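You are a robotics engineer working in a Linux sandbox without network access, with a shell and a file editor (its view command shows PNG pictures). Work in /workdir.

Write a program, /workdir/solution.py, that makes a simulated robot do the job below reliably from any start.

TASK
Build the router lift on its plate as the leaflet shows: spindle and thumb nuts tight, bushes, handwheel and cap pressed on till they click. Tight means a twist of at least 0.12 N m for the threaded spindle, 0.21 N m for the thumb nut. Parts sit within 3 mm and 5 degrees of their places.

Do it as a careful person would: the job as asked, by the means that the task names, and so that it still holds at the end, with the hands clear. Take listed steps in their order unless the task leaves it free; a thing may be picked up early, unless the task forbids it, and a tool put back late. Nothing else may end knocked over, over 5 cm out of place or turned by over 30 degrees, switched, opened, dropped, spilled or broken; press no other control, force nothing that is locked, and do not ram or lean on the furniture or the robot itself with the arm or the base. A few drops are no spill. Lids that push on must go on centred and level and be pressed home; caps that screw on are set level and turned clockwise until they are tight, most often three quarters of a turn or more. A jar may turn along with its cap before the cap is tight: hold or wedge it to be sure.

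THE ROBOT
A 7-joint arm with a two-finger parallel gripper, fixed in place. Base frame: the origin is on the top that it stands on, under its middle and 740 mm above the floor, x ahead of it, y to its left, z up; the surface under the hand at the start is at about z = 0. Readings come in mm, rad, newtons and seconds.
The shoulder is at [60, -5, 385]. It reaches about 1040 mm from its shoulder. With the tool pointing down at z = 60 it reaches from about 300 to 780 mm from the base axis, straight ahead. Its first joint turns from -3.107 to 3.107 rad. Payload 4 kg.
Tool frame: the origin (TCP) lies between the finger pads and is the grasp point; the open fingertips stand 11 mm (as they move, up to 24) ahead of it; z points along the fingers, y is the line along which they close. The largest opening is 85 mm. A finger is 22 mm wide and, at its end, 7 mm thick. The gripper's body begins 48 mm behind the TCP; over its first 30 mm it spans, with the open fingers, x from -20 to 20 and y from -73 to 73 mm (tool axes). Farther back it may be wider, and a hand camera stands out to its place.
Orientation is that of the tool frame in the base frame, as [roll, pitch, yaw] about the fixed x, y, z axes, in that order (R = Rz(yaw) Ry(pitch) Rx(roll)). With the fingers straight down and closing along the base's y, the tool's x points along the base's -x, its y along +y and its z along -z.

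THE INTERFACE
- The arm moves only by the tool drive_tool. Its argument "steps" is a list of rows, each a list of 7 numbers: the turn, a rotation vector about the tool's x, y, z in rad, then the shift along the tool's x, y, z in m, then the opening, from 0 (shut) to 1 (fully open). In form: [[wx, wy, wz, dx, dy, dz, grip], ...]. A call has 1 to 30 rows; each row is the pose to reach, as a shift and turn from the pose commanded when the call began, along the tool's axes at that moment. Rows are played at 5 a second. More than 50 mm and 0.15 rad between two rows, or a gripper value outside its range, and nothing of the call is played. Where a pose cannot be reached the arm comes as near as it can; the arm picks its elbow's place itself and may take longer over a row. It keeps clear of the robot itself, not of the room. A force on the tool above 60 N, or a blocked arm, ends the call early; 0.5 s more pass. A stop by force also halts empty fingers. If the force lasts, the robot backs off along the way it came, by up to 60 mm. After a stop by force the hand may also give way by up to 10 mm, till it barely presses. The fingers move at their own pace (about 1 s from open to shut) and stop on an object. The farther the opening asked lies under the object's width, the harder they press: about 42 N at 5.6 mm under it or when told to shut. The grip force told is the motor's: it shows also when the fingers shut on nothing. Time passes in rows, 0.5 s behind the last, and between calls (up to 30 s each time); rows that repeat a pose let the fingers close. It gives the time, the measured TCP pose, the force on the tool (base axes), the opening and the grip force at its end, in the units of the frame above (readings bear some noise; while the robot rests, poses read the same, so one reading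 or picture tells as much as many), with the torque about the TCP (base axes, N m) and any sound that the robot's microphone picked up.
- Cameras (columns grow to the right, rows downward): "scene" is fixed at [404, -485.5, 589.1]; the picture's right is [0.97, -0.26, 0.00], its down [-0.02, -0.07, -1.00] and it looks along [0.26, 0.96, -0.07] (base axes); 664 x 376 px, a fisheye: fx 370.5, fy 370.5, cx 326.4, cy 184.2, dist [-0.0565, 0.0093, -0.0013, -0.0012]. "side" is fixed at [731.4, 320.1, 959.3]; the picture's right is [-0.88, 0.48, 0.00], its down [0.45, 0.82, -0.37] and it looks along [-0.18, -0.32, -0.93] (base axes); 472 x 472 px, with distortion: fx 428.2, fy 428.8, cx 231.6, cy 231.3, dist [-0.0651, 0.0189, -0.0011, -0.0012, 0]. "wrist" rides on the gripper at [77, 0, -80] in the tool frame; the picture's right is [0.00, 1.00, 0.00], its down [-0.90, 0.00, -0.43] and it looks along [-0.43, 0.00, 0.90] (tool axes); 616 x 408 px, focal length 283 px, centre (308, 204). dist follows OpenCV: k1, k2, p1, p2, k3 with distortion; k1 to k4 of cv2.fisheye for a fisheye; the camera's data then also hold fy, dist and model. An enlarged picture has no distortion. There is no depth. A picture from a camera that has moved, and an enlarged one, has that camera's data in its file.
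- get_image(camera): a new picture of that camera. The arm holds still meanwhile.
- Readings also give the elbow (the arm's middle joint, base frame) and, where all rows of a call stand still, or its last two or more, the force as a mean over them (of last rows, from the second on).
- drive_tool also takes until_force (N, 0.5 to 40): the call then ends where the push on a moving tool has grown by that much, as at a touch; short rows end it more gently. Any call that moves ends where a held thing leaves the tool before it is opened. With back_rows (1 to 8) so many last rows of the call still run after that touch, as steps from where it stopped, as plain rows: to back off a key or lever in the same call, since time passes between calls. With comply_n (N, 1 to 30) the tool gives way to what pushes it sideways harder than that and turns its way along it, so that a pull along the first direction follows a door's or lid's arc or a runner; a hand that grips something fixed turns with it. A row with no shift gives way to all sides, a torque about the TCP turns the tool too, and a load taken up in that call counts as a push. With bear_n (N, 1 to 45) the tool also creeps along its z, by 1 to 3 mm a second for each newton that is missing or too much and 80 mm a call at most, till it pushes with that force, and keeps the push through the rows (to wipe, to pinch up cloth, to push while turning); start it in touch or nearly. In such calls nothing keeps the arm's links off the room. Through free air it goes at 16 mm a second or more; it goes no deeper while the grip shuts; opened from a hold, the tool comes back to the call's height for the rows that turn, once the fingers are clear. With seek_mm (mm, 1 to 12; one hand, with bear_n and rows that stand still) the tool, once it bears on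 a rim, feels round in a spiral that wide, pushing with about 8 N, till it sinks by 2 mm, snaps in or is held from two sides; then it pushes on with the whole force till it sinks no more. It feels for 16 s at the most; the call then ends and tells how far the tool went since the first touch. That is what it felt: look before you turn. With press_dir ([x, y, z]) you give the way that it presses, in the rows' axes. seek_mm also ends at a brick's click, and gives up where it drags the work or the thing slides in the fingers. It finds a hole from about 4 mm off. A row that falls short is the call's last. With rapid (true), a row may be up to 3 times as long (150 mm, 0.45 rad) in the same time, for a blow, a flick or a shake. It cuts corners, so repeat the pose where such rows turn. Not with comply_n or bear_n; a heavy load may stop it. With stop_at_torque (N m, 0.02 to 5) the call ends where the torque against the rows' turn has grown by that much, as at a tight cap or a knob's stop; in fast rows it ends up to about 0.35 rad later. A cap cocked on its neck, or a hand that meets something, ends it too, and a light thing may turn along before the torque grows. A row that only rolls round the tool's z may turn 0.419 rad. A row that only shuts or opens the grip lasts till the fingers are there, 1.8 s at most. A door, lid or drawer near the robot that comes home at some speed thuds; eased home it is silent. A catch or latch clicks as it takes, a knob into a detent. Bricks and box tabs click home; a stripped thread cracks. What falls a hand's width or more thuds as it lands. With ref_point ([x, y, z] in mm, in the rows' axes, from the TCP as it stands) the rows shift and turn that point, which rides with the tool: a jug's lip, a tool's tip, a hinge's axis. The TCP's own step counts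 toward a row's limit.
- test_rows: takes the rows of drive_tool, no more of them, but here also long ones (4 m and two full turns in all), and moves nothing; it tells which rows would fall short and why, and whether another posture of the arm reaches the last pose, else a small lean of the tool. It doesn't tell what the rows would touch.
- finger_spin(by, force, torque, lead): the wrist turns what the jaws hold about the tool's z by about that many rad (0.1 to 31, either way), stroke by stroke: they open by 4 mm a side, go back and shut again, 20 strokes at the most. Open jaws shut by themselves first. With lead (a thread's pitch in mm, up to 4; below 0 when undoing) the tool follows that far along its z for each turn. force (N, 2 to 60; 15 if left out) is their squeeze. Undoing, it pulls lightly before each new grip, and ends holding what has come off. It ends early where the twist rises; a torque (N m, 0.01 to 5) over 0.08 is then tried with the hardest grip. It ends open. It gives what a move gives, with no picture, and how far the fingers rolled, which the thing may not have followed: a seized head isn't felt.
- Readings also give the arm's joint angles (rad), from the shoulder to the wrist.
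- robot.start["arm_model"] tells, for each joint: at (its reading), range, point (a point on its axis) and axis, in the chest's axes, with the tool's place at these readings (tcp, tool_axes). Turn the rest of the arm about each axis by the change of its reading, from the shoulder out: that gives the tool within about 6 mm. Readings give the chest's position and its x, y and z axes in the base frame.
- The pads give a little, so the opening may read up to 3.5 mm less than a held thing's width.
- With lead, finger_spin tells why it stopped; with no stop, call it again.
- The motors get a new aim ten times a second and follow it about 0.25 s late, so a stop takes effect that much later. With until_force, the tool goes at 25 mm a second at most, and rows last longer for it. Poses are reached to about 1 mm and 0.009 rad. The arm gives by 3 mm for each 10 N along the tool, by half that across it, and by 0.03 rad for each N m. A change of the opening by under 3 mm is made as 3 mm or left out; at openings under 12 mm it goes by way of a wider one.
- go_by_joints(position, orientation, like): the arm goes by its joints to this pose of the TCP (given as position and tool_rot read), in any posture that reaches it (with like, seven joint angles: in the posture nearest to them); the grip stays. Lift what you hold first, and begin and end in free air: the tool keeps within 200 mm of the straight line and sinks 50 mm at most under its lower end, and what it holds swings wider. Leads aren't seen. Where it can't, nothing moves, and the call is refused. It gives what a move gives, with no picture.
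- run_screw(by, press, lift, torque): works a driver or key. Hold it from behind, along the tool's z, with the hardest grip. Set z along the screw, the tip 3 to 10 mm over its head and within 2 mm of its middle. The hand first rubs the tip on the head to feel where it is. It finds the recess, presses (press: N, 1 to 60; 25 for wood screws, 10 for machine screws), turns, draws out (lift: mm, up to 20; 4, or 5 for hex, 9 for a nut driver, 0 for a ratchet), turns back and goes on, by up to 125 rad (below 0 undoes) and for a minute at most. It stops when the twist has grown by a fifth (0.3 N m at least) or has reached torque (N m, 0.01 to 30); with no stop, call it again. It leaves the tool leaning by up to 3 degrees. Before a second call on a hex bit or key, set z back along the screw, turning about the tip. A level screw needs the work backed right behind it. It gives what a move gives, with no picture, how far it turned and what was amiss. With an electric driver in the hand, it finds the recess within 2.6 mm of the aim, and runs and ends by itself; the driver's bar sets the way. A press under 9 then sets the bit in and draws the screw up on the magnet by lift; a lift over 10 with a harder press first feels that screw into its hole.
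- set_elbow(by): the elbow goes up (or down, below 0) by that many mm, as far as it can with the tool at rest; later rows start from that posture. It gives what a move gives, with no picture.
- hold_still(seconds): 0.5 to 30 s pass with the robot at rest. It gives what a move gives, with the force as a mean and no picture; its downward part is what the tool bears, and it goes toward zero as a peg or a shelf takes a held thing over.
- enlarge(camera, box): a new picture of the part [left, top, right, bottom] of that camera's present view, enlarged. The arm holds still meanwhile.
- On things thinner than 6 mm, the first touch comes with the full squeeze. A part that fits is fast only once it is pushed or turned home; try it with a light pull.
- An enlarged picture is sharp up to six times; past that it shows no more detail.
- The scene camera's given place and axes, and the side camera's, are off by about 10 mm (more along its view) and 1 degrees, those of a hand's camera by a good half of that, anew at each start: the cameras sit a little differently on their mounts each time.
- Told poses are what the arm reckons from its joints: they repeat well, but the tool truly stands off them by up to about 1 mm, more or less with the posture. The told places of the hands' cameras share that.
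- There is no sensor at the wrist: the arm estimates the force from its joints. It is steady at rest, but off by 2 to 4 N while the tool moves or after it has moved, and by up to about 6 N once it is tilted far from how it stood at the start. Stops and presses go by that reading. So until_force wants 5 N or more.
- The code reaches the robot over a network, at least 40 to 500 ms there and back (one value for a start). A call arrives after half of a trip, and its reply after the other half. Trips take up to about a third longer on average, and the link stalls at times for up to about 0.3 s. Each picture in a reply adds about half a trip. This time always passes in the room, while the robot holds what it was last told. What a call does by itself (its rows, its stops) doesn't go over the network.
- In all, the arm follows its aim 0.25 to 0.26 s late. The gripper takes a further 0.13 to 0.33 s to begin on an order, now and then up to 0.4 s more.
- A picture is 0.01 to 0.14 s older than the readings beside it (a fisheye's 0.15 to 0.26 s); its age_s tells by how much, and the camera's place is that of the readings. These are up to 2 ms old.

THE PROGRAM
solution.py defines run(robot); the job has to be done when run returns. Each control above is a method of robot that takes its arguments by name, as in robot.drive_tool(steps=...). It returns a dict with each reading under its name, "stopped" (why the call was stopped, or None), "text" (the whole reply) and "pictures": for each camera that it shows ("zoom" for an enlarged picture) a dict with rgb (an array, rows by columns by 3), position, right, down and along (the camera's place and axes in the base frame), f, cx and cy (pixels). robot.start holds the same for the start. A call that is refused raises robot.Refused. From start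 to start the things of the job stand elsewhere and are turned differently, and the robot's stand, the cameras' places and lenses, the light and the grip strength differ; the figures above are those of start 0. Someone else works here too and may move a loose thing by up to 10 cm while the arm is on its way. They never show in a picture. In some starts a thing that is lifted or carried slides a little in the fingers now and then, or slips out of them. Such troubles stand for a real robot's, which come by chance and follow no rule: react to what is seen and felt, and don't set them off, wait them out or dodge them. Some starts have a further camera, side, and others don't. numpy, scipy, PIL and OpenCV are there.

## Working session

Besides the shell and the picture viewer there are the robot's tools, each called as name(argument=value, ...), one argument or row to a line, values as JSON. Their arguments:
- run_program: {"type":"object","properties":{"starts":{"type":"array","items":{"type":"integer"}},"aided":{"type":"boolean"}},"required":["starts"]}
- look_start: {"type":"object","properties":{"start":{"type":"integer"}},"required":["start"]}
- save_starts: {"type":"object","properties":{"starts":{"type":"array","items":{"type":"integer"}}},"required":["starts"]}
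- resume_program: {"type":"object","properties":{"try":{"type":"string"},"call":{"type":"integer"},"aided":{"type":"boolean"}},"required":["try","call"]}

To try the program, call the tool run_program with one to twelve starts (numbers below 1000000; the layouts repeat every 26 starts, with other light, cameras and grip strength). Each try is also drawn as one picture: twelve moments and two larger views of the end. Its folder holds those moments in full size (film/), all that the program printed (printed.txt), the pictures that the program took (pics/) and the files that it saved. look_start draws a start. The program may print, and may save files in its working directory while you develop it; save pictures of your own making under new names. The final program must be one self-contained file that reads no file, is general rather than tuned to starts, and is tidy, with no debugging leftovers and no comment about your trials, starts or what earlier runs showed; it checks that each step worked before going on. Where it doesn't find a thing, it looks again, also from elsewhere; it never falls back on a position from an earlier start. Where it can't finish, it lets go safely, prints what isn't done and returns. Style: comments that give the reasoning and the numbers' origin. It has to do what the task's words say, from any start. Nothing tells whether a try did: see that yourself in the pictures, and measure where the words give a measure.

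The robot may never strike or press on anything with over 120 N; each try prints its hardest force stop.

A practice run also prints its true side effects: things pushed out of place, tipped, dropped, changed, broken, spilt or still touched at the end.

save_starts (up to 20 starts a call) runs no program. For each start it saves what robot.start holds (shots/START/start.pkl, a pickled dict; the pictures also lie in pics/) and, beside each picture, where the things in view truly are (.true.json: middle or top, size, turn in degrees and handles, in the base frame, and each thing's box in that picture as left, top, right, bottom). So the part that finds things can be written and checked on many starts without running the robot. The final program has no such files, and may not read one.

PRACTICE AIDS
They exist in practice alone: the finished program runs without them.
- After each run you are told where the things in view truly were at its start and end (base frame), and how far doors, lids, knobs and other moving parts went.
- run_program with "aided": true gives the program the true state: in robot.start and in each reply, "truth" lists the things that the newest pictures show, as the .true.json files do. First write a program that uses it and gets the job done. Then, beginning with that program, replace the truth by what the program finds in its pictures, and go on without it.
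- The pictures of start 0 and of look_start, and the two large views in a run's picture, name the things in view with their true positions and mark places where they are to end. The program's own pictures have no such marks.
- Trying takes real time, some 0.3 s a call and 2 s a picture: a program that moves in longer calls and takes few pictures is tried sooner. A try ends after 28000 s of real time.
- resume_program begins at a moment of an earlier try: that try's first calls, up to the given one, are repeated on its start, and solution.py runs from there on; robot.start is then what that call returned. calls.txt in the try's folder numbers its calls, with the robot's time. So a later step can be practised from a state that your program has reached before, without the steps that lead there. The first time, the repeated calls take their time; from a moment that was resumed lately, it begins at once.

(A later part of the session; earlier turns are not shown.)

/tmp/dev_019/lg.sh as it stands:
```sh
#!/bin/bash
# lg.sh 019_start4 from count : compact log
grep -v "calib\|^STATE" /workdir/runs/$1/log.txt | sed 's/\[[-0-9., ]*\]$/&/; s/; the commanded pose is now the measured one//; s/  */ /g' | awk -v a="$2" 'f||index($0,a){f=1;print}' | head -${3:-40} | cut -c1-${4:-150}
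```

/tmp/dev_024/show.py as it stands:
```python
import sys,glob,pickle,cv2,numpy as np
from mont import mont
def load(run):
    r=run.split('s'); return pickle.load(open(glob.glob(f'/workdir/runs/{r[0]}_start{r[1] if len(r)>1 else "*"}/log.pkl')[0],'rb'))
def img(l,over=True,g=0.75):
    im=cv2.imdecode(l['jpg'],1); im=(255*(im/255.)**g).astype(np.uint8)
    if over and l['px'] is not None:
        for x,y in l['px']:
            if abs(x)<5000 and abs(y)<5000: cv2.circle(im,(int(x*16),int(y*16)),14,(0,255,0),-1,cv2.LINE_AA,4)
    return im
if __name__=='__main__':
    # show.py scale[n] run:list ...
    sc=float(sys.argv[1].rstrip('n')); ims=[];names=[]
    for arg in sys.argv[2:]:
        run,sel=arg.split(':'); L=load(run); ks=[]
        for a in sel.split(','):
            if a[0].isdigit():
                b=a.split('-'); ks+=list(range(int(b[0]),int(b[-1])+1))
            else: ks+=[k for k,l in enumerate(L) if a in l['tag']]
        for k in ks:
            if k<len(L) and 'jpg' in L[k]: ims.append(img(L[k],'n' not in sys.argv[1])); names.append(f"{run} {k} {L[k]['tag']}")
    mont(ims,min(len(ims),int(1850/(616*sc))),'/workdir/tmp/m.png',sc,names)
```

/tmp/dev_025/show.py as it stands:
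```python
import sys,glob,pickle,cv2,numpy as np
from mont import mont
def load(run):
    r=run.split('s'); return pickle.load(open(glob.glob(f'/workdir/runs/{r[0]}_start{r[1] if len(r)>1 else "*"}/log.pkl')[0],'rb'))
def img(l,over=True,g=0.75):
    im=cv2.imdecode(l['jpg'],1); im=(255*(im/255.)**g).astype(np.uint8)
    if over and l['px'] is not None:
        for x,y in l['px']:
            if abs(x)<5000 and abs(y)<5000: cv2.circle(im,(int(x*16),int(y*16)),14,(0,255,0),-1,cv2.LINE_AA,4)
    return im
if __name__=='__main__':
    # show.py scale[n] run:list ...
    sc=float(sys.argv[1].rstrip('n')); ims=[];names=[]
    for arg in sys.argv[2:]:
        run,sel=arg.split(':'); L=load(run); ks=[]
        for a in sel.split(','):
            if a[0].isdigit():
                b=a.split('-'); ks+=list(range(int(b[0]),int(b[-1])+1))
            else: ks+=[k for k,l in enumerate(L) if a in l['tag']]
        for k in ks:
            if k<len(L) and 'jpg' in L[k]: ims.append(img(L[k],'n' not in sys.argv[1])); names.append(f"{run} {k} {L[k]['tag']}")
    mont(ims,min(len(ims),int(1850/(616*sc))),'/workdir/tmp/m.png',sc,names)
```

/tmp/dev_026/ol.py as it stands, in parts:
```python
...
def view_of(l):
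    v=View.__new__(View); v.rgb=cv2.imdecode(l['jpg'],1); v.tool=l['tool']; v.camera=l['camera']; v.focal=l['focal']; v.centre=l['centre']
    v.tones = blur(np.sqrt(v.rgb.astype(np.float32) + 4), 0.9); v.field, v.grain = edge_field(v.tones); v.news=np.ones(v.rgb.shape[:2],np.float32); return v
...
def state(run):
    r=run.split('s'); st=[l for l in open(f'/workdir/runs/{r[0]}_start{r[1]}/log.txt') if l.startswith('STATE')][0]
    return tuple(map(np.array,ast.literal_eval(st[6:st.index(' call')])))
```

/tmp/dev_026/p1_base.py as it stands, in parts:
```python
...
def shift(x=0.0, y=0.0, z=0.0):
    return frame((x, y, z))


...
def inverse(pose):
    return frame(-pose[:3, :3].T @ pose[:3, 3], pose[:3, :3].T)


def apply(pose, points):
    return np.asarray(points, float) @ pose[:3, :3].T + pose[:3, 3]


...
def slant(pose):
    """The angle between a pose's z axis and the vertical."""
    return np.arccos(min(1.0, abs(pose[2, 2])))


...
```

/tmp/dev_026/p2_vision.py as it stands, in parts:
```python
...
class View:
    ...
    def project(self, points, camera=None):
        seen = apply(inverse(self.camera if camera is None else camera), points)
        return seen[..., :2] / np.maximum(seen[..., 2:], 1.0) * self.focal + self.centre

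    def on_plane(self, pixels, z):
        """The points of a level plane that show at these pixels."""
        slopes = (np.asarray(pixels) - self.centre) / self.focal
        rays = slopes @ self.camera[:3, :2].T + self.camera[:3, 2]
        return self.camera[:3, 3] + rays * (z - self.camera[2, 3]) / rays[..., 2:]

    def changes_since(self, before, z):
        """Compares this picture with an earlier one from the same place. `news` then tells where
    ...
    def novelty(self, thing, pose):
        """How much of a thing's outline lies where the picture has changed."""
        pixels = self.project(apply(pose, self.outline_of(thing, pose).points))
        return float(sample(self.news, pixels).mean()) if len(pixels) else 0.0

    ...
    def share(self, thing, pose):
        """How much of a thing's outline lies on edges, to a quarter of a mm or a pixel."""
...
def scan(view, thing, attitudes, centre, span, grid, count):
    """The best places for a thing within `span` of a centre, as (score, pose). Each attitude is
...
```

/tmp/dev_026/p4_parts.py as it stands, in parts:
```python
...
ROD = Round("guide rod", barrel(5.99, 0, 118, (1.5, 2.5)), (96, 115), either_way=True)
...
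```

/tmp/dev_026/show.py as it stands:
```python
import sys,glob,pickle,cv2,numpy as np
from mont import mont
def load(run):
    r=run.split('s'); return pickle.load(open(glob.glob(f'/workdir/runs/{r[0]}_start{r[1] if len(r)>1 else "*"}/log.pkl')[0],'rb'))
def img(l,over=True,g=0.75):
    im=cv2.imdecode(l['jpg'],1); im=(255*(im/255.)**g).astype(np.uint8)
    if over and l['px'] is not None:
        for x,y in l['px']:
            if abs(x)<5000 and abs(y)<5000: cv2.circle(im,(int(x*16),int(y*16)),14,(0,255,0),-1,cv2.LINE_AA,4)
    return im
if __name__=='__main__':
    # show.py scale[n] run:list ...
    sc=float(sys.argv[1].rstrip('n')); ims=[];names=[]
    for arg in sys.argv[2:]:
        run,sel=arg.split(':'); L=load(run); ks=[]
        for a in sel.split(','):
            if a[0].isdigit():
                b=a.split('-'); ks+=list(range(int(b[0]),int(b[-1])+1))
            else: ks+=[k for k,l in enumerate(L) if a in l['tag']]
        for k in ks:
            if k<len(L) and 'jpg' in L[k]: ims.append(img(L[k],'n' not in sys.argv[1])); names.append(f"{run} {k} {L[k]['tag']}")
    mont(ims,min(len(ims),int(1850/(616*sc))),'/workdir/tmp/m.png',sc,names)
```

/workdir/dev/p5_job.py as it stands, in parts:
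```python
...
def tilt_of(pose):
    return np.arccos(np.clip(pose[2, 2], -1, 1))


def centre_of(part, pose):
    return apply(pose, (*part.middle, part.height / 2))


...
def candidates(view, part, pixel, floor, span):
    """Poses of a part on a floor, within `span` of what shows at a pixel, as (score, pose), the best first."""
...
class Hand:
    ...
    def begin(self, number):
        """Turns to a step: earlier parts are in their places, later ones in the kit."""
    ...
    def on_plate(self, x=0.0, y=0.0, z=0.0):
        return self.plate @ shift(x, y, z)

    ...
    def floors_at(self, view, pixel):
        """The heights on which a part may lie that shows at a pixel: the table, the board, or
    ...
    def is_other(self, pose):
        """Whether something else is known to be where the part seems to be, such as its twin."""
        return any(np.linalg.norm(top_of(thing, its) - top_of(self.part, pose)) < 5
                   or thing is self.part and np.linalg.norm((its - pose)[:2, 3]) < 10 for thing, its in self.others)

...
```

```bash
cd /workdir/dev; cat dbg.py mk.sh mk11.sh ol.py; cat d6.py g9.py g10.py g12.py; cat t11.py t11b.py pl3.txt
```

```text
import pickle, time
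np.set_printoptions(suppress=True, precision=3, linewidth=200)
LOG = []
CALLS = [0]
LOGF = None
def say(*a):
    global LOGF
    if LOGF is None: LOGF = open('log.txt', 'w')
    print(*a, file=LOGF, flush=True)
def note(tag, view=None, thing=None, pose=None, *values):
    k = len(LOG)
    say(f"[{k}] c{CALLS[0]} {tag}", *[np.round(v, 3) if not isinstance(v, (str, bool, np.bool_, type(None))) else v for v in values])
    item = dict(tag=tag, values=values, pose=pose)
    if view is not None:
        item.update(jpg=cv2.imencode('.jpg', view.rgb, [cv2.IMWRITE_JPEG_QUALITY, 97, cv2.IMWRITE_JPEG_SAMPLING_FACTOR, cv2.IMWRITE_JPEG_SAMPLING_FACTOR_444])[1], tool=view.tool, camera=view.camera, focal=view.focal, centre=view.centre,
                    px=None if pose is None else view.project(apply(pose, view.outline_of(thing, pose).points)))
    LOG.append(item)
def dump():
    pickle.dump(LOG, open('log.pkl', 'wb'))
def INJECT(b): return np.zeros(2)
class Counter:
    def __init__(s, robot, n=0): s._r = robot; s.n = n; s.start = robot.start; s.Refused = robot.Refused
    def __getattr__(s, name):
        f = getattr(s._r, name)
        def g(**kw):
            s.n += 1; CALLS[0] = s.n; r = f(**kw)
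            t = r.get('text', '')
            for ln in t.split('\n'):
                if ln and ln.split(':')[0] not in ('time_s','position','tool_rot','ft_force','torque','grip_width','gripper_force','joint angles','elbow','chest position','chest axes',"joints allow a turn about the tool's z of",'taken','mean force','truth') and 'times; it has' not in ln and 'mean force' not in ln and "on the row's line" not in ln:
                    say(f'   <{s.n} {name}> {ln}', r.get('joint angles', ''), r.get('position', ''))
            return r
        return g
def setup(robot, state=None):
    arm = Arm(robot)
    if state is None:
        arm.move(at_height(arm.pose, 430))
        plate = calibrate(arm, find_plate(arm))
    else:
        plate, arm.mount = map(np.array, state); arm.opening = arm.width
    say('STATE', (plate.round(6).tolist(), arm.mount.round(6).tolist()), 'call', robot.n)
    return arm, Builder(arm, plate)
def steps(robot, arm, b, ks):
    t0=time.time()
    try:
        for k in ks:
            say('STEP',k,STEPS[k].part.name,'call',robot.n,'t',arm.reply['time_s'],'real',round(time.time()-t0))
            b.install(k)
        arm.move(at_height(arm.aim,330)); note('end',arm.look())
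        print('DONE')
    except Trouble as e: print('FAILED',k,STEPS[k].part.name,e)
    finally: dump()
#!/bin/bash
cd /workdir/dev; cat p[0-9]_*.py dbg.py $1 > ../solution.py; python3 -m py_compile ../solution.py; date
#!/bin/bash
cd /workdir/dev; python3 - "$1" <<'PY'
import sys
s=open('t11.py').read().replace("exec(open('/workdir/dev/plan.py').read()) if False else None\n","").replace('__PLANS__',open(sys.argv[1]).read())
open('t11b.py','w').write(s)
PY
./mk.sh t11b.py
# offline helpers: load the program's parts
import glob,sys
for f in sorted(glob.glob('/workdir/dev/p[0-9]_*.py')): exec(open(f).read())
exec(open('/workdir/dev/dbg.py').read())
from show import load,img
from mont import mont
def view_of(l):
    v=View.__new__(View); v.rgb=cv2.imdecode(l['jpg'],1); v.tool=l['tool']; v.camera=l['camera']; v.focal=l['focal']; v.centre=l['centre']
    v.tones = blur(np.sqrt(v.rgb.astype(np.float32) + 4), 0.9); v.field, v.grain = edge_field(v.tones); v.news=np.ones(v.rgb.shape[:2],np.float32); return v
def over(l,v,thing,pose,g=0.6):
    l=dict(l); l['px']=v.project(apply(pose,v.outline_of(thing,pose).points)); return img(l,g=g)
PARTS={p.name:p for p in (BEARING,ROD,BUFFER,BUSH,SPINDLE,TUBE,COLLAR,WASHER,SCALE,NUT,WHEEL,CAP,CARRIAGE,BRIDGE,CUP,BOSS,STUD)}
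def old_pose(l,part):
    # pose from an old log's outline: the first 48 points are a ring on the top face
    P=l['outline'][0][:48]; c=P.mean(0); n=np.cross(P[0]-c,P[12]-c); n/=np.linalg.norm(n); x=(P[0]-c); x/=np.linalg.norm(x)
    h=14 if part is CAP else part.height
    return frame(c-n*h,np.c_[x,np.cross(n,x),n])
import ast
def state(run):
    r=run.split('s'); st=[l for l in open(f'/workdir/runs/{r[0]}_start{r[1]}/log.txt') if l.startswith('STATE')][0]
    return tuple(map(np.array,ast.literal_eval(st[6:st.index(' call')])))
exec(open('ol.py').read())
import re,time
def note(*a): pass
class Arm2:
    clicked=False
    def look(s,*a): return s.views.pop(0)
class H(Builder):
    def survey(self,x=0): return None
    def go_above(self,*a): pass
    def go_beside(self,*a): pass
def leaflet_in(v,plate): return plate@shift(0,105,-20)
for r,k,i in (('025s58',7,109),('025s58',7,135),('025s58',7,141),('025s63',10,134),('025s63',10,136),('025s63',10,146),('025s58',7,111),('025s62',6,108),('024s27',17,279),('024s27',17,296),('024s27',17,324),('024s27',6,97),('024s32',7,121),('024s27',18,378),('024s30',7,106),('024s34',7,128),('024s35',6,100),('024s34',8,171)):
    L=load(r); plate,_=state(r); a=Arm2(); b=H(a,plate); b.begin(k); a.views=[view_of(L[i-1]),view_of(L[i])]; t=time.time()
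    sh,p,_=b.inspect([L[107]['pose'] if i==109 else L[i]['pose']]); print(r,i,b.part.name,'was',np.round(L[i]['values'][0],2),L[i]['values'][1].round(),round(L[i]['values'][2],2),'now',round(sh,2),apply(inverse(plate),centre_of(b.part,p)).round(),round(tilt_of(p),2),round(time.time()-t))
exec(open('ol.py').read())
import time
def note(tag,*a):
    if tag in('drag','plan','grasps'): print('   ',tag,[np.round(x,2) for x in a[3:]])
class A: clicked=False
class H(Builder):
    def survey(self,x=0): return None
def leaflet_in(v,plate): return plate@shift(LF[0],LF[1],-20)@spin(np.radians(LF[2]))
LF=(0,105,0)
for org in ((470,-53),(541,18),(506,-88),(506,53)):
    b=H(A(),frame((*org,20),(0,0,np.radians(135)))); out=[]; t=time.time()
    for k in range(20):
        b.begin(k); rel=b.relief(b.kit[:3,3]); o=list(b.grasps(b.kit,rel)); free=[g for g in o if g.room>1]; g=max(free or o,key=first)
        out.append(f"{k}:{g.room:.0f}/{np.degrees(wrap(heading(g.tool)-outward(g.tool[:,3]))):.0f}/{lean_of(g.tool):.2f}/+{g.opening-b.part.width:.0f}")
    print(' '.join(out),round(time.time()-t))
exec(open('ol.py').read())
import time
def note(tag,*a):
    if tag in('drag','plan','grasps'): print('   ',tag,[round(float(x),2) for x in a[3:]])
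class Stop(Exception): pass
class A:
    clicked=False; reply={'ft_force':0}
    def feel(s,g,*a): s.pose=s.aim=g; return True
    def move(s,*a,**k): pass
    def bear(s,g): s.pose=s.aim=g
class H(Builder):
    def survey(self,x=0): return None
    def come_down(self,ready,opening):
        self.arm.aim=self.arm.pose=ready
        print('    come down', apply(inverse(self.plate),ready[:3,3]).round(0),'yaw',np.degrees(wrap(heading(ready)-self.along)).round(),'lean',lean_of(ready).round(2),'open',opening)
        if opening: raise Stop
def leaflet_in(v,plate): return plate@shift(LF[0],LF[1],-20)@spin(np.radians(LF[2]))
cases=[(7,(-331,-160),1.44,0.8,0,None),(7,(-331,-160),1.44,1.5,0,None),(11,(-3,-136),0,0,8,None),(4,(-370,-200),1.2,0.9,0,None),(16,(-360,-200),3.14,0.9,0,None),(17,(168.4,-4.8),0,0,0,None),(15,(65.5,-61),0,0,10,None),(9,(9,101),1.571,0.2,-20,(-141,122,-1.4)),(8,(-56,120),1.571,0.0,-20,(75,143,0)),
 (2,(102,56),1.571,0.5,0,None),(0,(-113,140),1.571,0.3,-20,(-13,151,-9.3)),(18,(265,-160),0.9,1,0,None),(16,(200,-60),np.pi,0,0,None),(7,(0,-215),1.571,0,0,None),(19,(0,95),np.pi,0,-20,None),
 (13,(150,-20),0,0,0,None),(13,(90,-60),0,0,10,None),(12,(-100,-60),1.571,1,10,None),(6,(-110,-80),1.571,2,10,None),(16,(-135,20),0,0,0,None),(3,(-100,-40),0,0,10,None)]
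for k,xy,tilt,az,fl,lf in cases:
    LF=lf or (0,130,0)
    b=H(A(),frame((541,18,20),(0,0,np.radians(135))))
    b.begin(k); p=spin(az)@frame(turn=(0,tilt,0)); p=b.on_plate(*xy)@shift(*-centre_of(b.part,p))@p; p=shift(z=b.board+fl-lowest(b.part,p))@p
    print(b.part.name,k,xy,tilt)
    for _ in range(3):
        t=time.time()
        try:
            b.pick(p); p=b.where; print('    ->',apply(inverse(b.plate),centre_of(b.part,p)).round(0),round(time.time()-t,1),'s')
        except Stop: print('    ok',round(time.time()-t,1),'s'); break
        except Trouble as e: print('    TROUBLE',e,round(time.time()-t,1),'s'); break
src=open('g10.py').read(); exec(src[:src.index('def leaflet_in')])
L=load('025s63'); plate,_=state('025s63'); lf=L[125]['pose']
def leaflet_in(v,plate): return lf
b=H(A(),plate); b.begin(10); p=b.settled(L[134]['pose'])
try: b.pick(p)
except Stop: print('ok')
import os,traceback
START=int(os.getcwd().split('start')[-1].split('_')[0]) if 'start' in os.getcwd() else -1
RNG=np.random.default_rng(START+1000)
PLAN={}
def plan(carry=(),lift=(),moved=()):
    PLAN.update({k:'carry' for k in carry}); PLAN.update({k:'lift' for k in lift}); PLAN.update({k:'moved' for k in moved})
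exec(open('/workdir/dev/plan.py').read()) if False else None
PLANS=__PLANS__
plan(**PLANS.get(START,{}))
_pick=Hand.pick
def pick(self,pose):
    if not _pick(self,pose): return False
    k=[i for i,s in enumerate(STEPS) if s is self.step][0]; b=self; arm=self.arm; step=self.step
    kind=PLAN.get(k)
    if kind=='lift':
        PLAN.pop(k)
        arm.move(shift(*RNG.normal(0,1.0,2),-RNG.uniform(0,20))@arm.aim); arm.set_opening(b.part.width+14)
    elif kind=='carry':
        PLAN.pop(k)
        mouth=b.on_plate(step.x,0,max(step.mouth,0)); b.plan_entry()
        back = 0 if b.part.is_bar else b.part.radius + step.guide.mouth_radius + 3
        got=[]; arm.move=lambda *g,step=40: got.append(arm.rows(g,step)); arm.go_plainly=lambda g: None
        b.travel(b.tool_for(shift(*(20 * UP - back * level(b.work_yaw()))) @ mouth)); del arm.move, arm.go_plainly
        rows=got[0]; n=int(RNG.integers(1,len(rows)-2)); pre=max(0,n-10)
        if pre: arm.play(rows[:pre])
        st=[inverse(arm.aim)@p for p in rows[pre:n+3]]
        R=[[*turn_of(s).tolist(),*(s[:3,3]/1000).tolist(),0.0 if i+pre<n else min(1,(b.part.width+14)/85)] for i,s in enumerate(st)]
        arm.call('drive_tool',steps=R); arm.set_opening(b.part.width+14)
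    else: return True
    arm.dropped=True
    raise Trouble(f'forced {kind} drop at {apply(inverse(b.plate),arm.pose[:3,3]).round(0)}')
Hand.pick=pick
def displace(b,k,now):
    # takes the part of step k and stands it up to 10 cm from its peg
    arm=b.arm; b.begin(k)
    b.obstacles=np.vstack([apply(p,t.hull[::3]) for t,p in b.others]+[apply(b.plate,f.points) for f in FITTINGS[1:]])
    _pick(b,b.sight(b.part,b.kit))
    for _ in range(3000):
        a,r=RNG.uniform(0,6.28),RNG.uniform(35,100); xy=np.array(b.step.kit[:2])+r*level(a)[:2]
        p=b.on_plate(*xy)
        if abs(xy[0])<365 and -225<xy[1]<60 and np.linalg.norm((b.obstacles-p[:3,3])[:,:2],axis=1).min()>b.part.radius+10: break
    g=shift(*(p-b.kit)[:3,3])@b.taken_at
    b.lower_and_release(within_reach(g)); say('DISPLACED',k,b.part.name,xy.round(0))
def run(robot):
    robot=Counter(robot)
    arm,b=setup(robot); t0=time.time(); bad=[]
    try:
        for k in range(20):
            say('STEP',k,STEPS[k].part.name,'call',robot.n,'t',arm.reply['time_s'],'real',round(time.time()-t0),PLAN.get(k,''))
            if PLAN.get(k)=='moved':
                PLAN.pop(k)
                try: displace(b,k,k)
                except Trouble as e: say('displace trouble',e); b.let_go()
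            n=robot.n
            try: b.install(k)
            except Trouble as e:
                say('FAILED',k,STEPS[k].part.name,e); bad.append((k,str(e)))
                if k in (0,1,2,5,8,9,10,11): break
            except Exception: 
                say(traceback.format_exc()); bad.append((k,'CRASH')); break
        with suppress(Trouble): arm.move(within_reach(at_height(arm.aim, max(arm.aim[2, 3], 260))), overhead(arm.aim))
        note('end',arm.look())
        print('DONE' if not bad else ('FAILED',bad))
    finally: dump()
import os,traceback
START=int(os.getcwd().split('start')[-1].split('_')[0]) if 'start' in os.getcwd() else -1
RNG=np.random.default_rng(START+1000)
PLAN={}
def plan(carry=(),lift=(),moved=()):
    PLAN.update({k:'carry' for k in carry}); PLAN.update({k:'lift' for k in lift}); PLAN.update({k:'moved' for k in moved})
PLANS={78:dict(carry=(10,16),lift=(3,)),
 79:dict(carry=(6,13),lift=(17,)),
 80:dict(carry=(9,18),lift=(7,)),
 81:dict(carry=(4,15),lift=(12,)),
 82:dict(carry=(8,19),lift=(14,)),
 83:dict(carry=(2,12),lift=(16,)),
 84:dict(carry=(11,17),lift=(0,)),
 86:dict(carry=(7,14),lift=(10,)),
 87:dict(carry=(1,16),lift=(15,)),
 88:dict(carry=(5,18),lift=(19,)),
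 89:dict(carry=(3,10),lift=(18,)),
 90:dict(carry=(0,17),lift=(8,))}

plan(**PLANS.get(START,{}))
_pick=Hand.pick
def pick(self,pose):
    if not _pick(self,pose): return False
    k=[i for i,s in enumerate(STEPS) if s is self.step][0]; b=self; arm=self.arm; step=self.step
    kind=PLAN.get(k)
    if kind=='lift':
        PLAN.pop(k)
        arm.move(shift(*RNG.normal(0,1.0,2),-RNG.uniform(0,20))@arm.aim); arm.set_opening(b.part.width+14)
    elif kind=='carry':
        PLAN.pop(k)
        mouth=b.on_plate(step.x,0,max(step.mouth,0)); b.plan_entry()
        back = 0 if b.part.is_bar else b.part.radius + step.guide.mouth_radius + 3
        got=[]; arm.move=lambda *g,step=40: got.append(arm.rows(g,step)); arm.go_plainly=lambda g: None
        b.travel(b.tool_for(shift(*(20 * UP - back * level(b.work_yaw()))) @ mouth)); del arm.move, arm.go_plainly
        rows=got[0]; n=int(RNG.integers(1,len(rows)-2)); pre=max(0,n-10)
        if pre: arm.play(rows[:pre])
        st=[inverse(arm.aim)@p for p in rows[pre:n+3]]
        R=[[*turn_of(s).tolist(),*(s[:3,3]/1000).tolist(),0.0 if i+pre<n else min(1,(b.part.width+14)/85)] for i,s in enumerate(st)]
        arm.call('drive_tool',steps=R); arm.set_opening(b.part.width+14)
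    else: return True
    arm.dropped=True
    raise Trouble(f'forced {kind} drop at {apply(inverse(b.plate),arm.pose[:3,3]).round(0)}')
Hand.pick=pick
def displace(b,k,now):
    # takes the part of step k and stands it up to 10 cm from its peg
    arm=b.arm; b.begin(k)
    b.obstacles=np.vstack([apply(p,t.hull[::3]) for t,p in b.others]+[apply(b.plate,f.points) for f in FITTINGS[1:]])
    _pick(b,b.sight(b.part,b.kit))
    for _ in range(3000):
        a,r=RNG.uniform(0,6.28),RNG.uniform(35,100); xy=np.array(b.step.kit[:2])+r*level(a)[:2]
        p=b.on_plate(*xy)
        if abs(xy[0])<365 and -225<xy[1]<60 and np.linalg.norm((b.obstacles-p[:3,3])[:,:2],axis=1).min()>b.part.radius+10: break
    g=shift(*(p-b.kit)[:3,3])@b.taken_at
    b.lower_and_release(within_reach(g)); say('DISPLACED',k,b.part.name,xy.round(0))
def run(robot):
    robot=Counter(robot)
    arm,b=setup(robot); t0=time.time(); bad=[]
    try:
        for k in range(20):
            say('STEP',k,STEPS[k].part.name,'call',robot.n,'t',arm.reply['time_s'],'real',round(time.time()-t0),PLAN.get(k,''))
            if PLAN.get(k)=='moved':
                PLAN.pop(k)
                try: displace(b,k,k)
                except Trouble as e: say('displace trouble',e); b.let_go()
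            n=robot.n
            try: b.install(k)
            except Trouble as e:
                say('FAILED',k,STEPS[k].part.name,e); bad.append((k,str(e)))
                if k in (0,1,2,5,8,9,10,11): break
            except Exception: 
                say(traceback.format_exc()); bad.append((k,'CRASH')); break
        with suppress(Trouble): arm.move(within_reach(at_height(arm.aim, max(arm.aim[2, 3], 260))), overhead(arm.aim))
        note('end',arm.look())
        print('DONE' if not bad else ('FAILED',bad))
    finally: dump()
{78:dict(carry=(10,16),lift=(3,)),
 79:dict(carry=(6,13),lift=(17,)),
 80:dict(carry=(9,18),lift=(7,)),
 81:dict(carry=(4,15),lift=(12,)),
 82:dict(carry=(8,19),lift=(14,)),
 83:dict(carry=(2,12),lift=(16,)),
 84:dict(carry=(11,17),lift=(0,)),
 86:dict(carry=(7,14),lift=(10,)),
 87:dict(carry=(1,16),lift=(15,)),
 88:dict(carry=(5,18),lift=(19,)),
 89:dict(carry=(3,10),lift=(18,)),
 90:dict(carry=(0,17),lift=(8,))}
```

```bash
cd /workdir/dev; cat ed.py lg.sh; python3 g9.py; python3 g10.py > /tmp/g10_before.txt; cat /tmp/g10_before.txt
```

```text
def sub(p,pairs):
    s=open('/workdir/dev/'+p).read()
    for a,b in pairs:
        assert a in s,a
        s=s.replace(a,b)
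    open('/workdir/dev/'+p,'w').write(s)
#!/bin/bash
# lg.sh 019_start4 from count : compact log
grep -v "calib\|^STATE\|so far" /workdir/runs/$1/log.txt | sed 's/\[[-0-9., ]*\]$/&/; s/; the commanded pose is now the measured one//; s/  */ /g' | awk -v a="$2" 'f||index($0,a){f=1;print}' | head -${3:-40} | cut -c1-${4:-150}
0:16/0/-0.00/+14 1:24/0/-0.05/+14 2:10/0/-0.15/+14 3:15/0/-0.00/+14 4:17/0/0.10/+14 5:49/-20/0.15/+14 6:12/0/0.05/+14 7:13/0/0.25/+14 8:49/-0/-0.20/+14 9:18/0/-0.00/+14 10:49/0/-0.00/+14 11:5/-51/-0.00/+7 12:45/0/-0.00/+14 13:10/14/-0.00/+14 14:10/14/-0.00/+14 15:12/-29/-0.00/+14 16:17/0/-0.00/+14 17:17/0/-0.00/+14 18:49/0/-0.00/+14 19:49/0/-0.00/+14 9
0:16/0/-0.00/+14 1:23/0/-0.00/+14 2:10/14/-0.00/+14 3:17/0/0.10/+14 4:21/0/0.30/+14 5:49/-28/0.15/+14 6:13/0/0.25/+14 7:15/0/0.45/+14 8:49/-0/-0.00/+14 9:18/0/-0.00/+14 10:49/0/-0.00/+14 11:5/-57/-0.00/+7 12:42/0/0.05/+14 13:10/14/-0.00/+14 14:10/0/-0.00/+14 15:10/-29/-0.00/+14 16:17/0/-0.00/+14 17:17/0/-0.00/+14 18:49/0/-0.00/+14 19:49/0/-0.00/+14 11
0:16/0/-0.00/+14 1:25/0/-0.00/+14 2:10/0/-0.10/+14 3:15/0/0.05/+14 4:20/0/0.25/+14 5:49/-19/0.15/+14 6:14/0/0.20/+14 7:15/0/0.40/+14 8:49/0/-0.15/+14 9:18/0/-0.00/+14 10:49/0/-0.00/+14 11:5/-47/-0.00/+7 12:46/0/-0.00/+14 13:10/14/-0.00/+14 14:10/14/-0.00/+14 15:16/-29/-0.00/+14 16:17/0/-0.00/+14 17:17/0/-0.00/+14 18:49/0/-0.00/+14 19:49/0/-0.00/+14 10
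0:16/0/-0.00/+14 1:24/0/-0.00/+14 2:9/0/-0.00/+14 3:17/0/-0.00/+14 4:20/0/0.15/+14 5:49/-30/0.15/+14 6:14/0/0.15/+14 7:13/0/0.30/+14 8:49/0/-0.00/+14 9:19/0/-0.00/+14 10:49/0/-0.00/+14 11:5/-61/-0.00/+7 12:41/0/-0.00/+14 13:10/14/-0.00/+14 14:10/0/-0.00/+14 15:16/-43/-0.00/+14 16:17/0/-0.00/+14 17:17/0/-0.00/+14 18:49/0/-0.00/+14 19:49/0/-0.00/+14 9
bush 7 (-331, -160) 1.44
    grasps [40.0, 2.0, 4.38]
    plan [4.38, 14.0, -2.34, 0.79, 24.72]
    come down [-311. -140.   70.] yaw -134.0 lean 0.79 open 39.0
    ok 0.2 s
bush 7 (-331, -160) 1.44
    grasps [40.0, 4.0, 18.11]
    plan [18.11, 14.0, -1.64, 0.95, 24.81]
    come down [-329. -131.   69.] yaw -94.0 lean 0.95 open 39.0
    ok 0.3 s
bridge 11 (-3, -136) 0
    grasps [4.0, 0.0, -9.38]
    come down [  -3. -136.   52.] yaw -135.0 lean 0.0 open 0
    drag [1.0, -8.0, 30.0, -2.36, 0.0, 0.0]
    -> [ -24. -157.   13.] 1.1 s
    grasps [4.0, 4.0, 12.62]
    plan [9.12, 14.0, 3.14, -0.0, 8.0]
    come down [ -24. -157.   62.] yaw 180.0 lean -0.0 open 46
    ok 0.3 s
rubber buffer 4 (-370, -200) 1.2
    grasps [40.0, 1.0, 23.88]
    plan [1.88, 7.0, -2.24, 0.63, 32.2]
    come down [-358. -185.   84.] yaw -128.0 lean 0.63 open 46.84
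    ok 0.3 s
thumb nut 16 (-360, -200) 3.14
    grasps [420.0, 20.0, 33.38]
    plan [12.62, 14.0, -2.46, 0.95, 13.3]
    come down [-350. -192.   57.] yaw -141.0 lean 0.95 open 43.3
    ok 2.2 s
thumb nut 17 (168.4, -4.8) 0
    grasps [420.0, 18.0, 4.38]
    plan [1.88, 7.0, -0.49, -0.16, 9.99]
    come down [171.  -6.  59.] yaw -28.0 lean -0.16 open 36.3
    ok 1.8 s
scale ring 15 (65.5, -61) 0
    grasps [420.0, 4.0, 6.88]
    plan [3.87, 7.0, 2.65, 0.79, 6.95]
    come down [ 74. -65.  63.] yaw 152.0 lean 0.79 open 46.9
    ok 1.6 s
pillar tube 9 (9, 101) 1.571
    grasps [152.0, 0.0, -4.12]
    come down [  9. 101.  32.] yaw -135.0 lean 0.0 open 0
    drag [1.0, -11.97, 45.0, 0.0, 0.0, 0.0]
    -> [ 54. 101. -11.] 1.0 s
    grasps [152.0, 2.0, 9.12]
    plan [1.88, 7.0, -2.94, 0.16, 16.16]
    come down [ 99. 110.  44.] yaw -169.0 lean 0.16 open 24.92
    ok 0.8 s
threaded spindle 8 (-56, 120) 1.571
    grasps [76.0, 34.0, 5.62]
    plan [5.62, 7.0, 3.14, 0.0, 11.17]
    come down [-44. 120.  36.] yaw 180.0 lean 0.0 open 18.939999999999998
    ok 0.5 s
guide rod 2 (102, 56) 1.571
    grasps [152.0, 20.0, 15.61]
    plan [11.61, 14.0, -2.64, 0.0, 11.2]
    come down [143.  78.  57.] yaw -151.0 lean 0.0 open 25.98
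    ok 0.8 s
thrust bearing 0 (-113, 140) 1.571
    grasps [80.0, 14.0, 10.36]
    plan [6.38, 7.0, -2.84, -0.31, 21.55]
    come down [-121.  138.   52.] yaw -163.0 lean -0.31 open 32.9
    ok 0.5 s
handwheel 18 (265, -160) 0.9
    grasps [40.0, 30.0, 49.38]
    plan [49.38, 14.0, -2.14, 0.95, 38.33]
    come down [ 275. -144.   93.] yaw -123.0 lean 0.95 open 69.9
    ok 0.3 s
thumb nut 16 (200, -60) 3.141592653589793
    grasps [420.0, 103.0, 20.62]
    plan [16.11, 14.0, 1.91, 0.79, 13.27]
    come down [203. -69.  59.] yaw 110.0 lean 0.79 open 43.3
    ok 1.7 s
bush 7 (0, -215) 1.571
    grasps [40.0, 30.0, 23.88]
    plan [11.62, 14.0, -3.14, 0.95, 24.16]
    come down [  30. -215.   68.] yaw -180.0 lean 0.95 open 39.0
    ok 0.4 s
hub cap 19 (0, 95) 3.141592653589793
    grasps [420.0, 0.0, -5.44]
    come down [ 3. 94. 29.] yaw 157.0 lean -0.3 open 0
    drag [1.0, -11.0, 165.0, 0.0, -0.3, 0.0]
    -> [165.  95. -15.] 2.8 s
    grasps [420.0, 10.0, 6.38]
    plan [6.38, 14.0, -1.63, 0.0, 12.27]
    come down [165.  95.  37.] yaw -94.0 lean 0.0 open 39.96
    ok 1.6 s
pillar washer 13 (150, -20) 0
    grasps [420.0, 0.0, 2.12]
    come down [157. -32.  37.] yaw 90.0 lean 0.9 open 0
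    drag [1.0, -4.5, 15.0, -1.18, 0.9, 0.0]
    -> [156. -34.   2.] 2.3 s
    grasps [420.0, 5.0, 7.38]
    plan [7.38, 14.0, 3.04, 0.63, 2.27]
    come down [162. -34.  49.] yaw 174.0 lean 0.63 open 35.9
    ok 1.6 s
pillar washer 13 (90, -60) 0
    grasps [420.0, 47.0, 23.61]
    plan [10.36, 14.0, 2.44, 0.63, 2.27]
    come down [ 95. -64.  59.] yaw 140.0 lean 0.63 open 35.9
    ok 1.8 s
brass collar 12 (-100, -60) 1.571
    grasps [40.0, 4.0, 24.86]
    plan [14.61, 14.0, -2.14, -0.31, 20.58]
    come down [-100.  -60.   80.] yaw -123.0 lean -0.31 open 37.9
    ok 0.5 s
bush 6 (-110, -80) 1.571
    grasps [40.0, 22.0, 22.09]
    plan [16.12, 14.0, -1.14, 0.0, 18.0]
    come down [-114.  -71.   79.] yaw -65.0 lean 0.0 open 39.0
    ok 0.4 s
thumb nut 16 (-135, 20) 0
    grasps [420.0, 4.0, 3.87]
    plan [2.88, 14.0, 2.77, -0.31, 9.99]
    come down [-138.   21.   60.] yaw 158.0 lean -0.31 open 43.3
    ok 1.7 s
rubber buffer 3 (-100, -40) 0
    grasps [420.0, 37.0, 13.86]
    plan [10.62, 14.0, -2.15, -0.31, 6.98]
    come down [-100.  -40.   63.] yaw -123.0 lean -0.31 open 53.84
    ok 1.7 s
```

```bash
cd /workdir/dev; ./lg.sh 026_start82 "STEP 8" 60 170; echo; ./lg.sh 026_start83 "STEP 2" 50 170
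```

```text
STEP 8 threaded spindle call 348 t 754.7 real 778 carry
[155] c354 leaflet
[156] c356 sight threaded spindle 0.969 [-0.425 0.839 -0.001]
[157] c356 grasps 42 42 49.375
[158] c356 plan 49.375 14.0 -1.609 -0.0 67.0
[159] c360 sight threaded spindle 0.583 [0.031 0.023 0.401]
[160] c363 gripped 11.5 40.7 -0.0 67.0 -1.609
 <366 drive_tool> heard: thud [-0.038, 0.4, -0.169, 1.721, 0.072, 1.03, 0.618] [486.7, 38.0, 301.3]
TROUBLE forced carry drop at [ 53. 24. 283.]
[161] c371 sight threaded spindle 0.188 [-0.27 1.323 0.002]
[162] c376 search 5 [40.525 38.324 34.561]
[163] c380 above [0.45 0.577 0.58 0.282 0.303 0.279 0.332 0.57 0.269 0.217 0.313]
[164] c380 beside 0.58 [ 0.402 -3.163 44.337] 1.435
[165] c384 above [0. 0.3 0. 0. 0.295 0. 0. 0.4 0. 0.253 0. ]
[166] c384 beside 0.4 [290.313 55.053 13.861] 1.677
[167] c388 above [0.262 0. 0.363 0.292 0.377 0.275 0.317 0.196 0.308 0.223]
[168] c388 beside 0.377 [-9.115 23.556 51.855] 0.88
[169] c392 sight threaded spindle 0.198 [-0.111 0.883 0. ]
[170] c394 sight threaded spindle 0.604 [ 0.332 -1.645 -0.008]
[171] c399 search 7 [70.089 64.726 64.611]
[172] c403 above [0.483 0.67 0.558 0.342 0.383 0.373 0.525 0.42 0.53 0.436 0.474]
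[173] c403 beside 0.67 [-0.844 42.573 47.895] 1.467
[174] c407 above [0. 0.362 0. 0. 0. 0. 0.318 0. 0. 0. 0. ]
[175] c407 beside 0.362 [266.726 68.182 70.314] 2.394
[176] c411 above [0.27 0.353 0.305 0.276 0.344 0.306]
[177] c411 beside 0.353 [ 26.586 -81.761 145.122] 1.761
[178] c416 search 7 [65.96 65.66 65.407]
[179] c420 above [0.266 0.124 0.229 0.261 0.143 0.293 0.168 0.251 0.348 0.324 0.274]
[180] c420 beside 0.348 [ -65.228 -105.637 126.358] 1.876
[181] c424 above [0.39 0.21 0.262 0.201 0.219 0.288 0.318 0.262 0.326 0.358 0.295]
[182] c424 beside 0.39 [ -46.836 -104.396 62.12 ] 1.152
[183] c428 above [0.111 0.146 0.102 0.382 0.401 0.489 0.508 0.5 0.372 0.45 0.42 ]
[184] c428 beside 0.508 [192.819 70.226 5.472] 1.63
[185] c433 search 7 [86.837 76.945 75.515]
[186] c439 above [0.539 0.381 0.283 0.408 0.408 0.393 0.398 0.307 0.39 0.386 0.509]
[187] c439 beside 0.539 [35.656 42.814 56.813] 1.599
[188] c443 above [0.299 0.258 0.269 0.174 0.302 0.348]
[189] c443 beside 0.348 [ 61.336 -77.041 198.068] 1.796
[190] c447 above [0.363 0.372 0.318 0.356 0.453 0.469 0.387 0.39 0.437 0.453 0.386]
[191] c447 beside 0.469 [40.095 41.969 62.283] 1.631
FAILED 8 threaded spindle it is nowhere to be seen
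[192] c449 end

STEP 2 guide rod call 70 t 112.5 real 101 carry
[32] c75 leaflet
[33] c79 sight guide rod 1.0 [-0.478 1.246 0.012]
[34] c79 grasps 42 42 36.062
[35] c79 plan 12.117 14.0 -2.252 -0.0 22.0
[36] c81 sight guide rod 0.826 [ 0.088 -0.067 0.02 ]
[37] c84 gripped 11.8 43.4 -0.0 22.0 -2.252
 <87 drive_tool> heard: thud [-0.035, 0.288, -0.105, 1.89, 0.03, 0.963, 0.929] [435.7, 21.2, 300.1]
TROUBLE forced carry drop at [126. 23. 281.]
[38] c92 sight guide rod 0.344 [-0.644 1.764 -0.007]
[39] c97 search 3 [30.937 29.635 27.909]
[40] c101 above [0. 0.332 0.413 0.681 1.122 1.047 0.598 0.321 0. ]
[41] c101 beside 1.122 [236.061 29.614 21.301] 1.562
[42] c105 above [0.954 0.832 0. 0. 1.044 0. 0. 0. 0. ]
[43] c105 beside 1.044 [275.405 70.534 4.404] 1.557
[44] c109 above [0.199 0. 0.189 0. 1.092 0.531 0.454 0.996 1.081]
[45] c109 beside 1.092 [236.383 29.669 23.635] 1.578
[46] c111 sight guide rod 0.312 [-0.631 1.817 -0.008]
[47] c113 sight guide rod 0.205 [-0.227 8.415 -0.003]
[48] c118 search 7 [93.517 92.071 91.306]
[49] c124 above [0.706 0.986 0.691 0.44 0.697 0.658 0.669 0.207 0.668]
[50] c124 beside 0.986 [-20.89 42.696 48.11 ] 1.571
[51] c128 above [0.458 0.516 1.065 0.527 0.534 0.299 0.446 0.244 0.546]
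[52] c128 beside 1.065 [ -5.543 -88.384 167.082] 1.586
[53] c134 above [0.488 0.517 0.904 1.018 0.937 0.713 0.695 0.614 0.652]
[54] c134 beside 1.018 [234.811 70.366 -2.154] 1.577
[55] c141 search 7 [99.314 99.182 98.742]
[56] c145 above [0.536 0.613 0.497 0.45 0.484 0.56 0.465 0.374 0.253]
[57] c145 beside 0.613 [ -32.316 -106.571 36.444] 1.051
[58] c149 above [0.815 0.52 0.516 0.82 0.737 0.75 0.748 0.264 0.593]
[59] c149 beside 0.82 [-23.881 42.559 41.968] 1.571
[60] c153 above [1.087 0.221 0.163 0.94 1.096 1.075 0.389 0.786 0.797]
[61] c153 beside 1.096 [ 18.15 -107.597 37.068] 1.567
[62] c158 search 7 [97.233 96.149 94.736]
[63] c162 above [0.434 0.487 1.034 0.401 0.716 0.441 0.553 0.639 0.479]
[64] c162 beside 1.034 [ 57.854 -87.993 167.092] 1.575
[65] c166 above [0.372 0.657 0.212 0.288 0.239 0.434 0.579 0.332 0.492]
[66] c166 beside 0.657 [ 63.838 -88.808 152.977] 1.57
[67] c170 above [0.868 1.11 1.232 0.883 0.823 1.16 0.771 0.198 0.141]
[68] c170 beside 1.232 [27.47 42.534 58.939] 1.567
FAILED 2 guide rod it is nowhere to be seen
[69] c172 end
```

```bash
cd /workdir/dev; cat > d11.py <<'E'
exec(open('ol.py').read())
import time
def note(*a): pass
class Arm2:
    clicked=False
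class H(Builder):
    def survey(self,x=0): return self.sv
def leaflet_in(v,plate): return LFP
def rep(r,k,i0,i1):
    global LFP
    L=load(r); plate,_=state(r); LFP=L[i0]['pose']; b=H(Arm2(),plate); b.sv=view_of(L[i0]); b.begin(k); v=view_of(L[i1])
    px=v.changes_since(b.before,b.board); px=[p for p in px if b.floors_at(v,p)][:7]
    print(r,b.part.name)
    for p in px:
        print(' spot',apply(inverse(plate),v.on_plane(p,b.board)).round())
        for fl in b.floors_at(v,p):
            c=candidates(v,b.part,p,fl,60)
            up=[x for x in c if slant(x[1])<0.1][:1]
            for s,q in c[:2]+up: print('    fl',round(fl-b.board),round(s,1),apply(inverse(plate),centre_of(b.part,q)).round(),round(tilt_of(q),2),'nov',round(v.novelty(b.part,q),2),b.is_other(q))
    return b,v,L
if __name__=='__main__':
    rep('026s83',2,32,39); rep('026s82',8,155,162)
E
python3 d11.py; python3 show.py 0.8 026s83:39 026s82:162
```

```text
026s83 guide rod
 spot [270.  43.   0.]
    fl 0 27.9 [244.  37.  53.] 0.52 nov 1.0 False
    fl 0 27.7 [243.  43.  53.] 0.52 nov 1.0 False
    fl 0 7.2 [208.  32.  59.] 0.0 nov 0.46 False
 spot [186.  33.   0.]
    fl 0 23.9 [225.  30.  58.] 0.26 nov 0.8 False
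    fl 0 20.0 [223.  26.  58.] 0.26 nov 0.61 False
    fl 0 15.2 [208.  33.  59.] 0.0 nov 0.46 False
 spot [332.  48.   0.]
    fl 0 30.9 [244.  38.  53.] 0.52 nov 1.0 False
    fl 0 29.7 [242.  44.  53.] 0.52 nov 0.93 False
    fl 0 6.2 [207.  32.  59.] 0.0 nov 0.45 False
026s82 threaded spindle
 spot [67. 21. -0.]
    fl 0 25.5 [ 8. -1. 22.] 1.83 nov 1.0 False
    fl 0 22.9 [ 9. -0.  6.] 1.57 nov 1.0 False
    fl 0 -3.1 [ 8.  1. 73.] 0.0 nov 1.0 False
    fl 20 28.6 [ 7. -0. 42.] 1.83 nov 1.0 False
    fl 20 23.3 [ 8. -0. 26.] 1.57 nov 1.0 False
    fl 20 -2.3 [ 7.  1. 93.] 0.0 nov 1.0 False
    fl 50 29.5 [ 4. -1. 56.] 1.57 nov 1.0 False
    fl 50 26.3 [ 3. -2. 72.] 1.83 nov 1.0 False
    fl 50 -2.7 [  6.   1. 123.] 0.0 nov 1.0 False
    fl 80 24.4 [  6.   0. 102.] 1.31 nov 0.99 False
    fl 80 20.0 [ 3. -1. 86.] 1.57 nov 1.0 False
    fl 80 -4.0 [  7.   1. 152.] 0.0 nov 1.0 False
    fl 110 13.1 [  7.   1. 149.] 1.05 nov 0.95 False
    fl 110 10.1 [  8.   3. 116.] 1.57 nov 0.84 False
    fl 110 -4.8 [  7.   0. 182.] 0.0 nov 1.0 False
    fl 140 5.3 [  6.   1. 179.] 1.05 nov 0.72 False
    fl 140 4.6 [ 14.   5. 146.] 1.57 nov 0.79 False
    fl 140 -5.9 [-26.  -8. 212.] 0.0 nov 0.85 False
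    fl 170 1.0 [ -8.  -3. 192.] 1.83 nov 0.76 False
    fl 170 -0.7 [-13.  -5. 176.] 1.57 nov 0.75 False
    fl 170 -7.7 [-21.  -6. 242.] 0.0 nov 0.78 False
 spot [-0. -1. -0.]
    fl 0 23.5 [ 8. -1. 22.] 1.83 nov 1.0 False
    fl 0 22.4 [12.  0.  6.] 1.57 nov 1.0 False
    fl 0 2.4 [-51. -20.  73.] 0.0 nov 0.98 False
    fl 20 25.7 [ 2. -3. 42.] 1.31 nov 1.0 False
    fl 20 25.4 [ 8. -1. 26.] 1.57 nov 1.0 False
    fl 20 1.1 [-48. -18.  93.] 0.0 nov 0.98 False
    fl 50 30.1 [ 3. -2. 56.] 1.57 nov 1.0 False
    fl 50 29.6 [ 4. -1. 72.] 1.31 nov 1.0 False
    fl 50 -0.1 [ -0.  -0. 123.] 0.0 nov 1.0 False
    fl 80 23.6 [ 4. -1. 86.] 1.57 nov 0.98 False
    fl 80 22.1 [  4.  -0. 119.] 1.05 nov 0.99 False
    fl 80 -1.1 [ -0.  -0. 152.] 0.0 nov 1.0 False
    fl 110 14.0 [  9.   3. 116.] 1.57 nov 0.84 False
    fl 110 13.8 [  2.  -0. 149.] 1.05 nov 0.82 False
    fl 110 -2.0 [ -0.  -0. 182.] 0.0 nov 1.0 False
    fl 140 11.2 [ 14.   5. 146.] 1.57 nov 0.79 False
    fl 140 4.7 [  5.   1. 193.] 0.79 nov 0.88 False
    fl 140 -3.4 [ -0.   0. 212.] 0.0 nov 1.0 False
    fl 170 3.8 [ -7.  -2. 192.] 1.83 nov 0.71 False
    fl 170 1.2 [ 14.   5. 192.] 1.83 nov 0.66 False
    fl 170 -4.7 [-25. -60. 242.] 0.0 nov 0.15 False
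 spot [-64. -28.  -0.]
    fl 0 29.8 [ 1. -4. 22.] 1.31 nov 1.0 False
    fl 0 24.1 [-3. -4. 39.] 1.05 nov 1.0 False
    fl 0 -3.7 [-51. -18.  73.] 0.0 nov 0.97 False
    fl 20 34.5 [-0. -2. 42.] 1.31 nov 1.0 False
    fl 20 31.8 [-1. -4. 59.] 1.05 nov 1.0 False
    fl 20 -2.7 [-48. -17.  93.] 0.0 nov 0.97 False
    fl 50 40.4 [ 2. -2. 72.] 1.31 nov 1.0 False
    fl 50 38.0 [ 5. -1. 56.] 1.57 nov 1.0 False
    fl 50 -3.3 [-44. -15. 123.] 0.0 nov 0.97 False
    fl 80 31.4 [ 5. -1. 86.] 1.57 nov 0.96 False
    fl 80 26.9 [ -0.  -2. 102.] 1.83 nov 0.99 False
    fl 80 -2.2 [-34. -88. 152.] 0.0 nov 0.46 False
    fl 110 17.7 [  3.  -1. 132.] 1.83 nov 0.84 False
    fl 110 16.3 [  3.  -1. 132.] 1.31 nov 0.84 False
    fl 110 -3.8 [-32. -79. 182.] 3.14 nov 0.28 False
    fl 140 11.5 [ 15.   5. 146.] 1.57 nov 0.8 False
    fl 140 8.4 [-11.  -4. 146.] 1.57 nov 0.77 False
    fl 140 -4.8 [-27. -70. 212.] 0.0 nov 0.21 False
    fl 170 4.7 [ 18.   5. 176.] 1.57 nov 0.67 False
    fl 170 4.0 [ -8.  -3. 176.] 1.57 nov 0.65 False
    fl 170 -6.8 [-24. -60. 242.] 0.0 nov 0.13 False
 spot [333.  42.  -0.]
    fl 0 22.7 [285.  35.  64.] 0.52 nov 0.91 False
    fl 0 21.2 [285.  37.  64.] 2.62 nov 0.92 False
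    fl 0 -16.9 [237.  31.  73.] 0.0 nov 0.26 False
 spot [382.  47.  -0.]
    fl 0 13.0 [285.  37.  64.] 2.62 nov 0.9 False
    fl 0 11.1 [286.  32.  64.] 2.62 nov 0.81 False
    fl 0 -19.8 [237.  30.  73.] 0.0 nov 0.26 False
```

View /workdir/tmp/m.png

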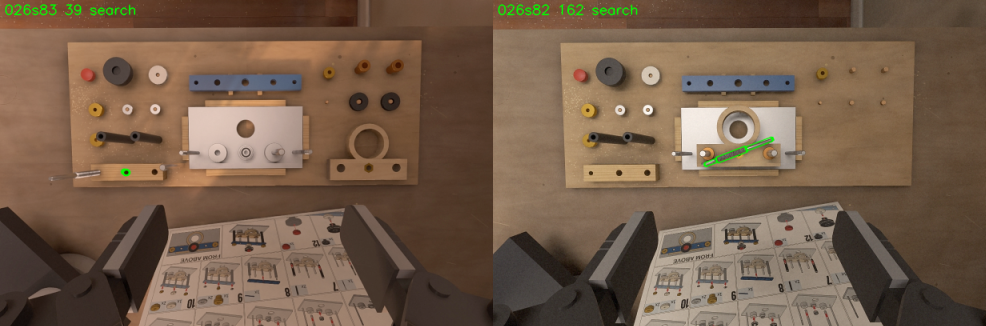

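```bash
cd /workdir/dev; cat > d12.py <<'E'
src=open('d11.py').read(); exec(src[:src.index("if __name__")])
import io,contextlib
with contextlib.redirect_stdout(io.StringIO()): b,v,L=rep('026s83',2,32,39)
att=[shift(z=-112)]
res=scan(v,ROD,att,b.on_plate(144,25,112)[:3,3],25,1.5,4)
for s,q in res: print(round(s,1),apply(inverse(b.plate),q[:3,3]).round(1),round(v.novelty(ROD,q),2),v.share(ROD,q))
res=scan(v,ROD,att,b.on_plate(144,25,112)[:3,3],25,1.0,4)
for s,q in res: print(round(s,1),apply(inverse(b.plate),q[:3,3]).round(1),round(v.novelty(ROD,q),2),v.share(ROD,q))
q=res[0][1]
p=v.project(q[:3,3]); x,y=map(int,p)
im=v.rgb[y-80:y+80,x-200:x+100].copy(); nw=(v.news[y-80:y+80,x-200:x+100,None]*v.rgb[y-80:y+80,x-200:x+100]).astype(np.uint8)
cv2.imwrite('/workdir/tmp/m.png',cv2.resize(np.hstack([im,nw])[...,::-1],None,fx=2,fy=2,interpolation=cv2.INTER_CUBIC))
E
python3 d12.py
```

```text
2.4 [145.1  26.1   0. ] 0.95 0.32456140350877194
-15.4 [139.7  35.6   0. ] 0.54 0.1822429906542056
-15.6 [150.4  25.    0. ] 0.92 0.14285714285714285
-17.1 [176.9  26.2   0. ] 0.47 0.14285714285714285
9.2 [144.7  25.7   0. ] 0.96 0.4469026548672566
-9.1 [147.5  27.1   0. ] 0.95 0.17391304347826086
-15.5 [139.7  34.9   0. ] 0.56 0.19811320754716982
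-19.2 [146.1  22.9   0. ] 0.89 0.12121212121212122
```

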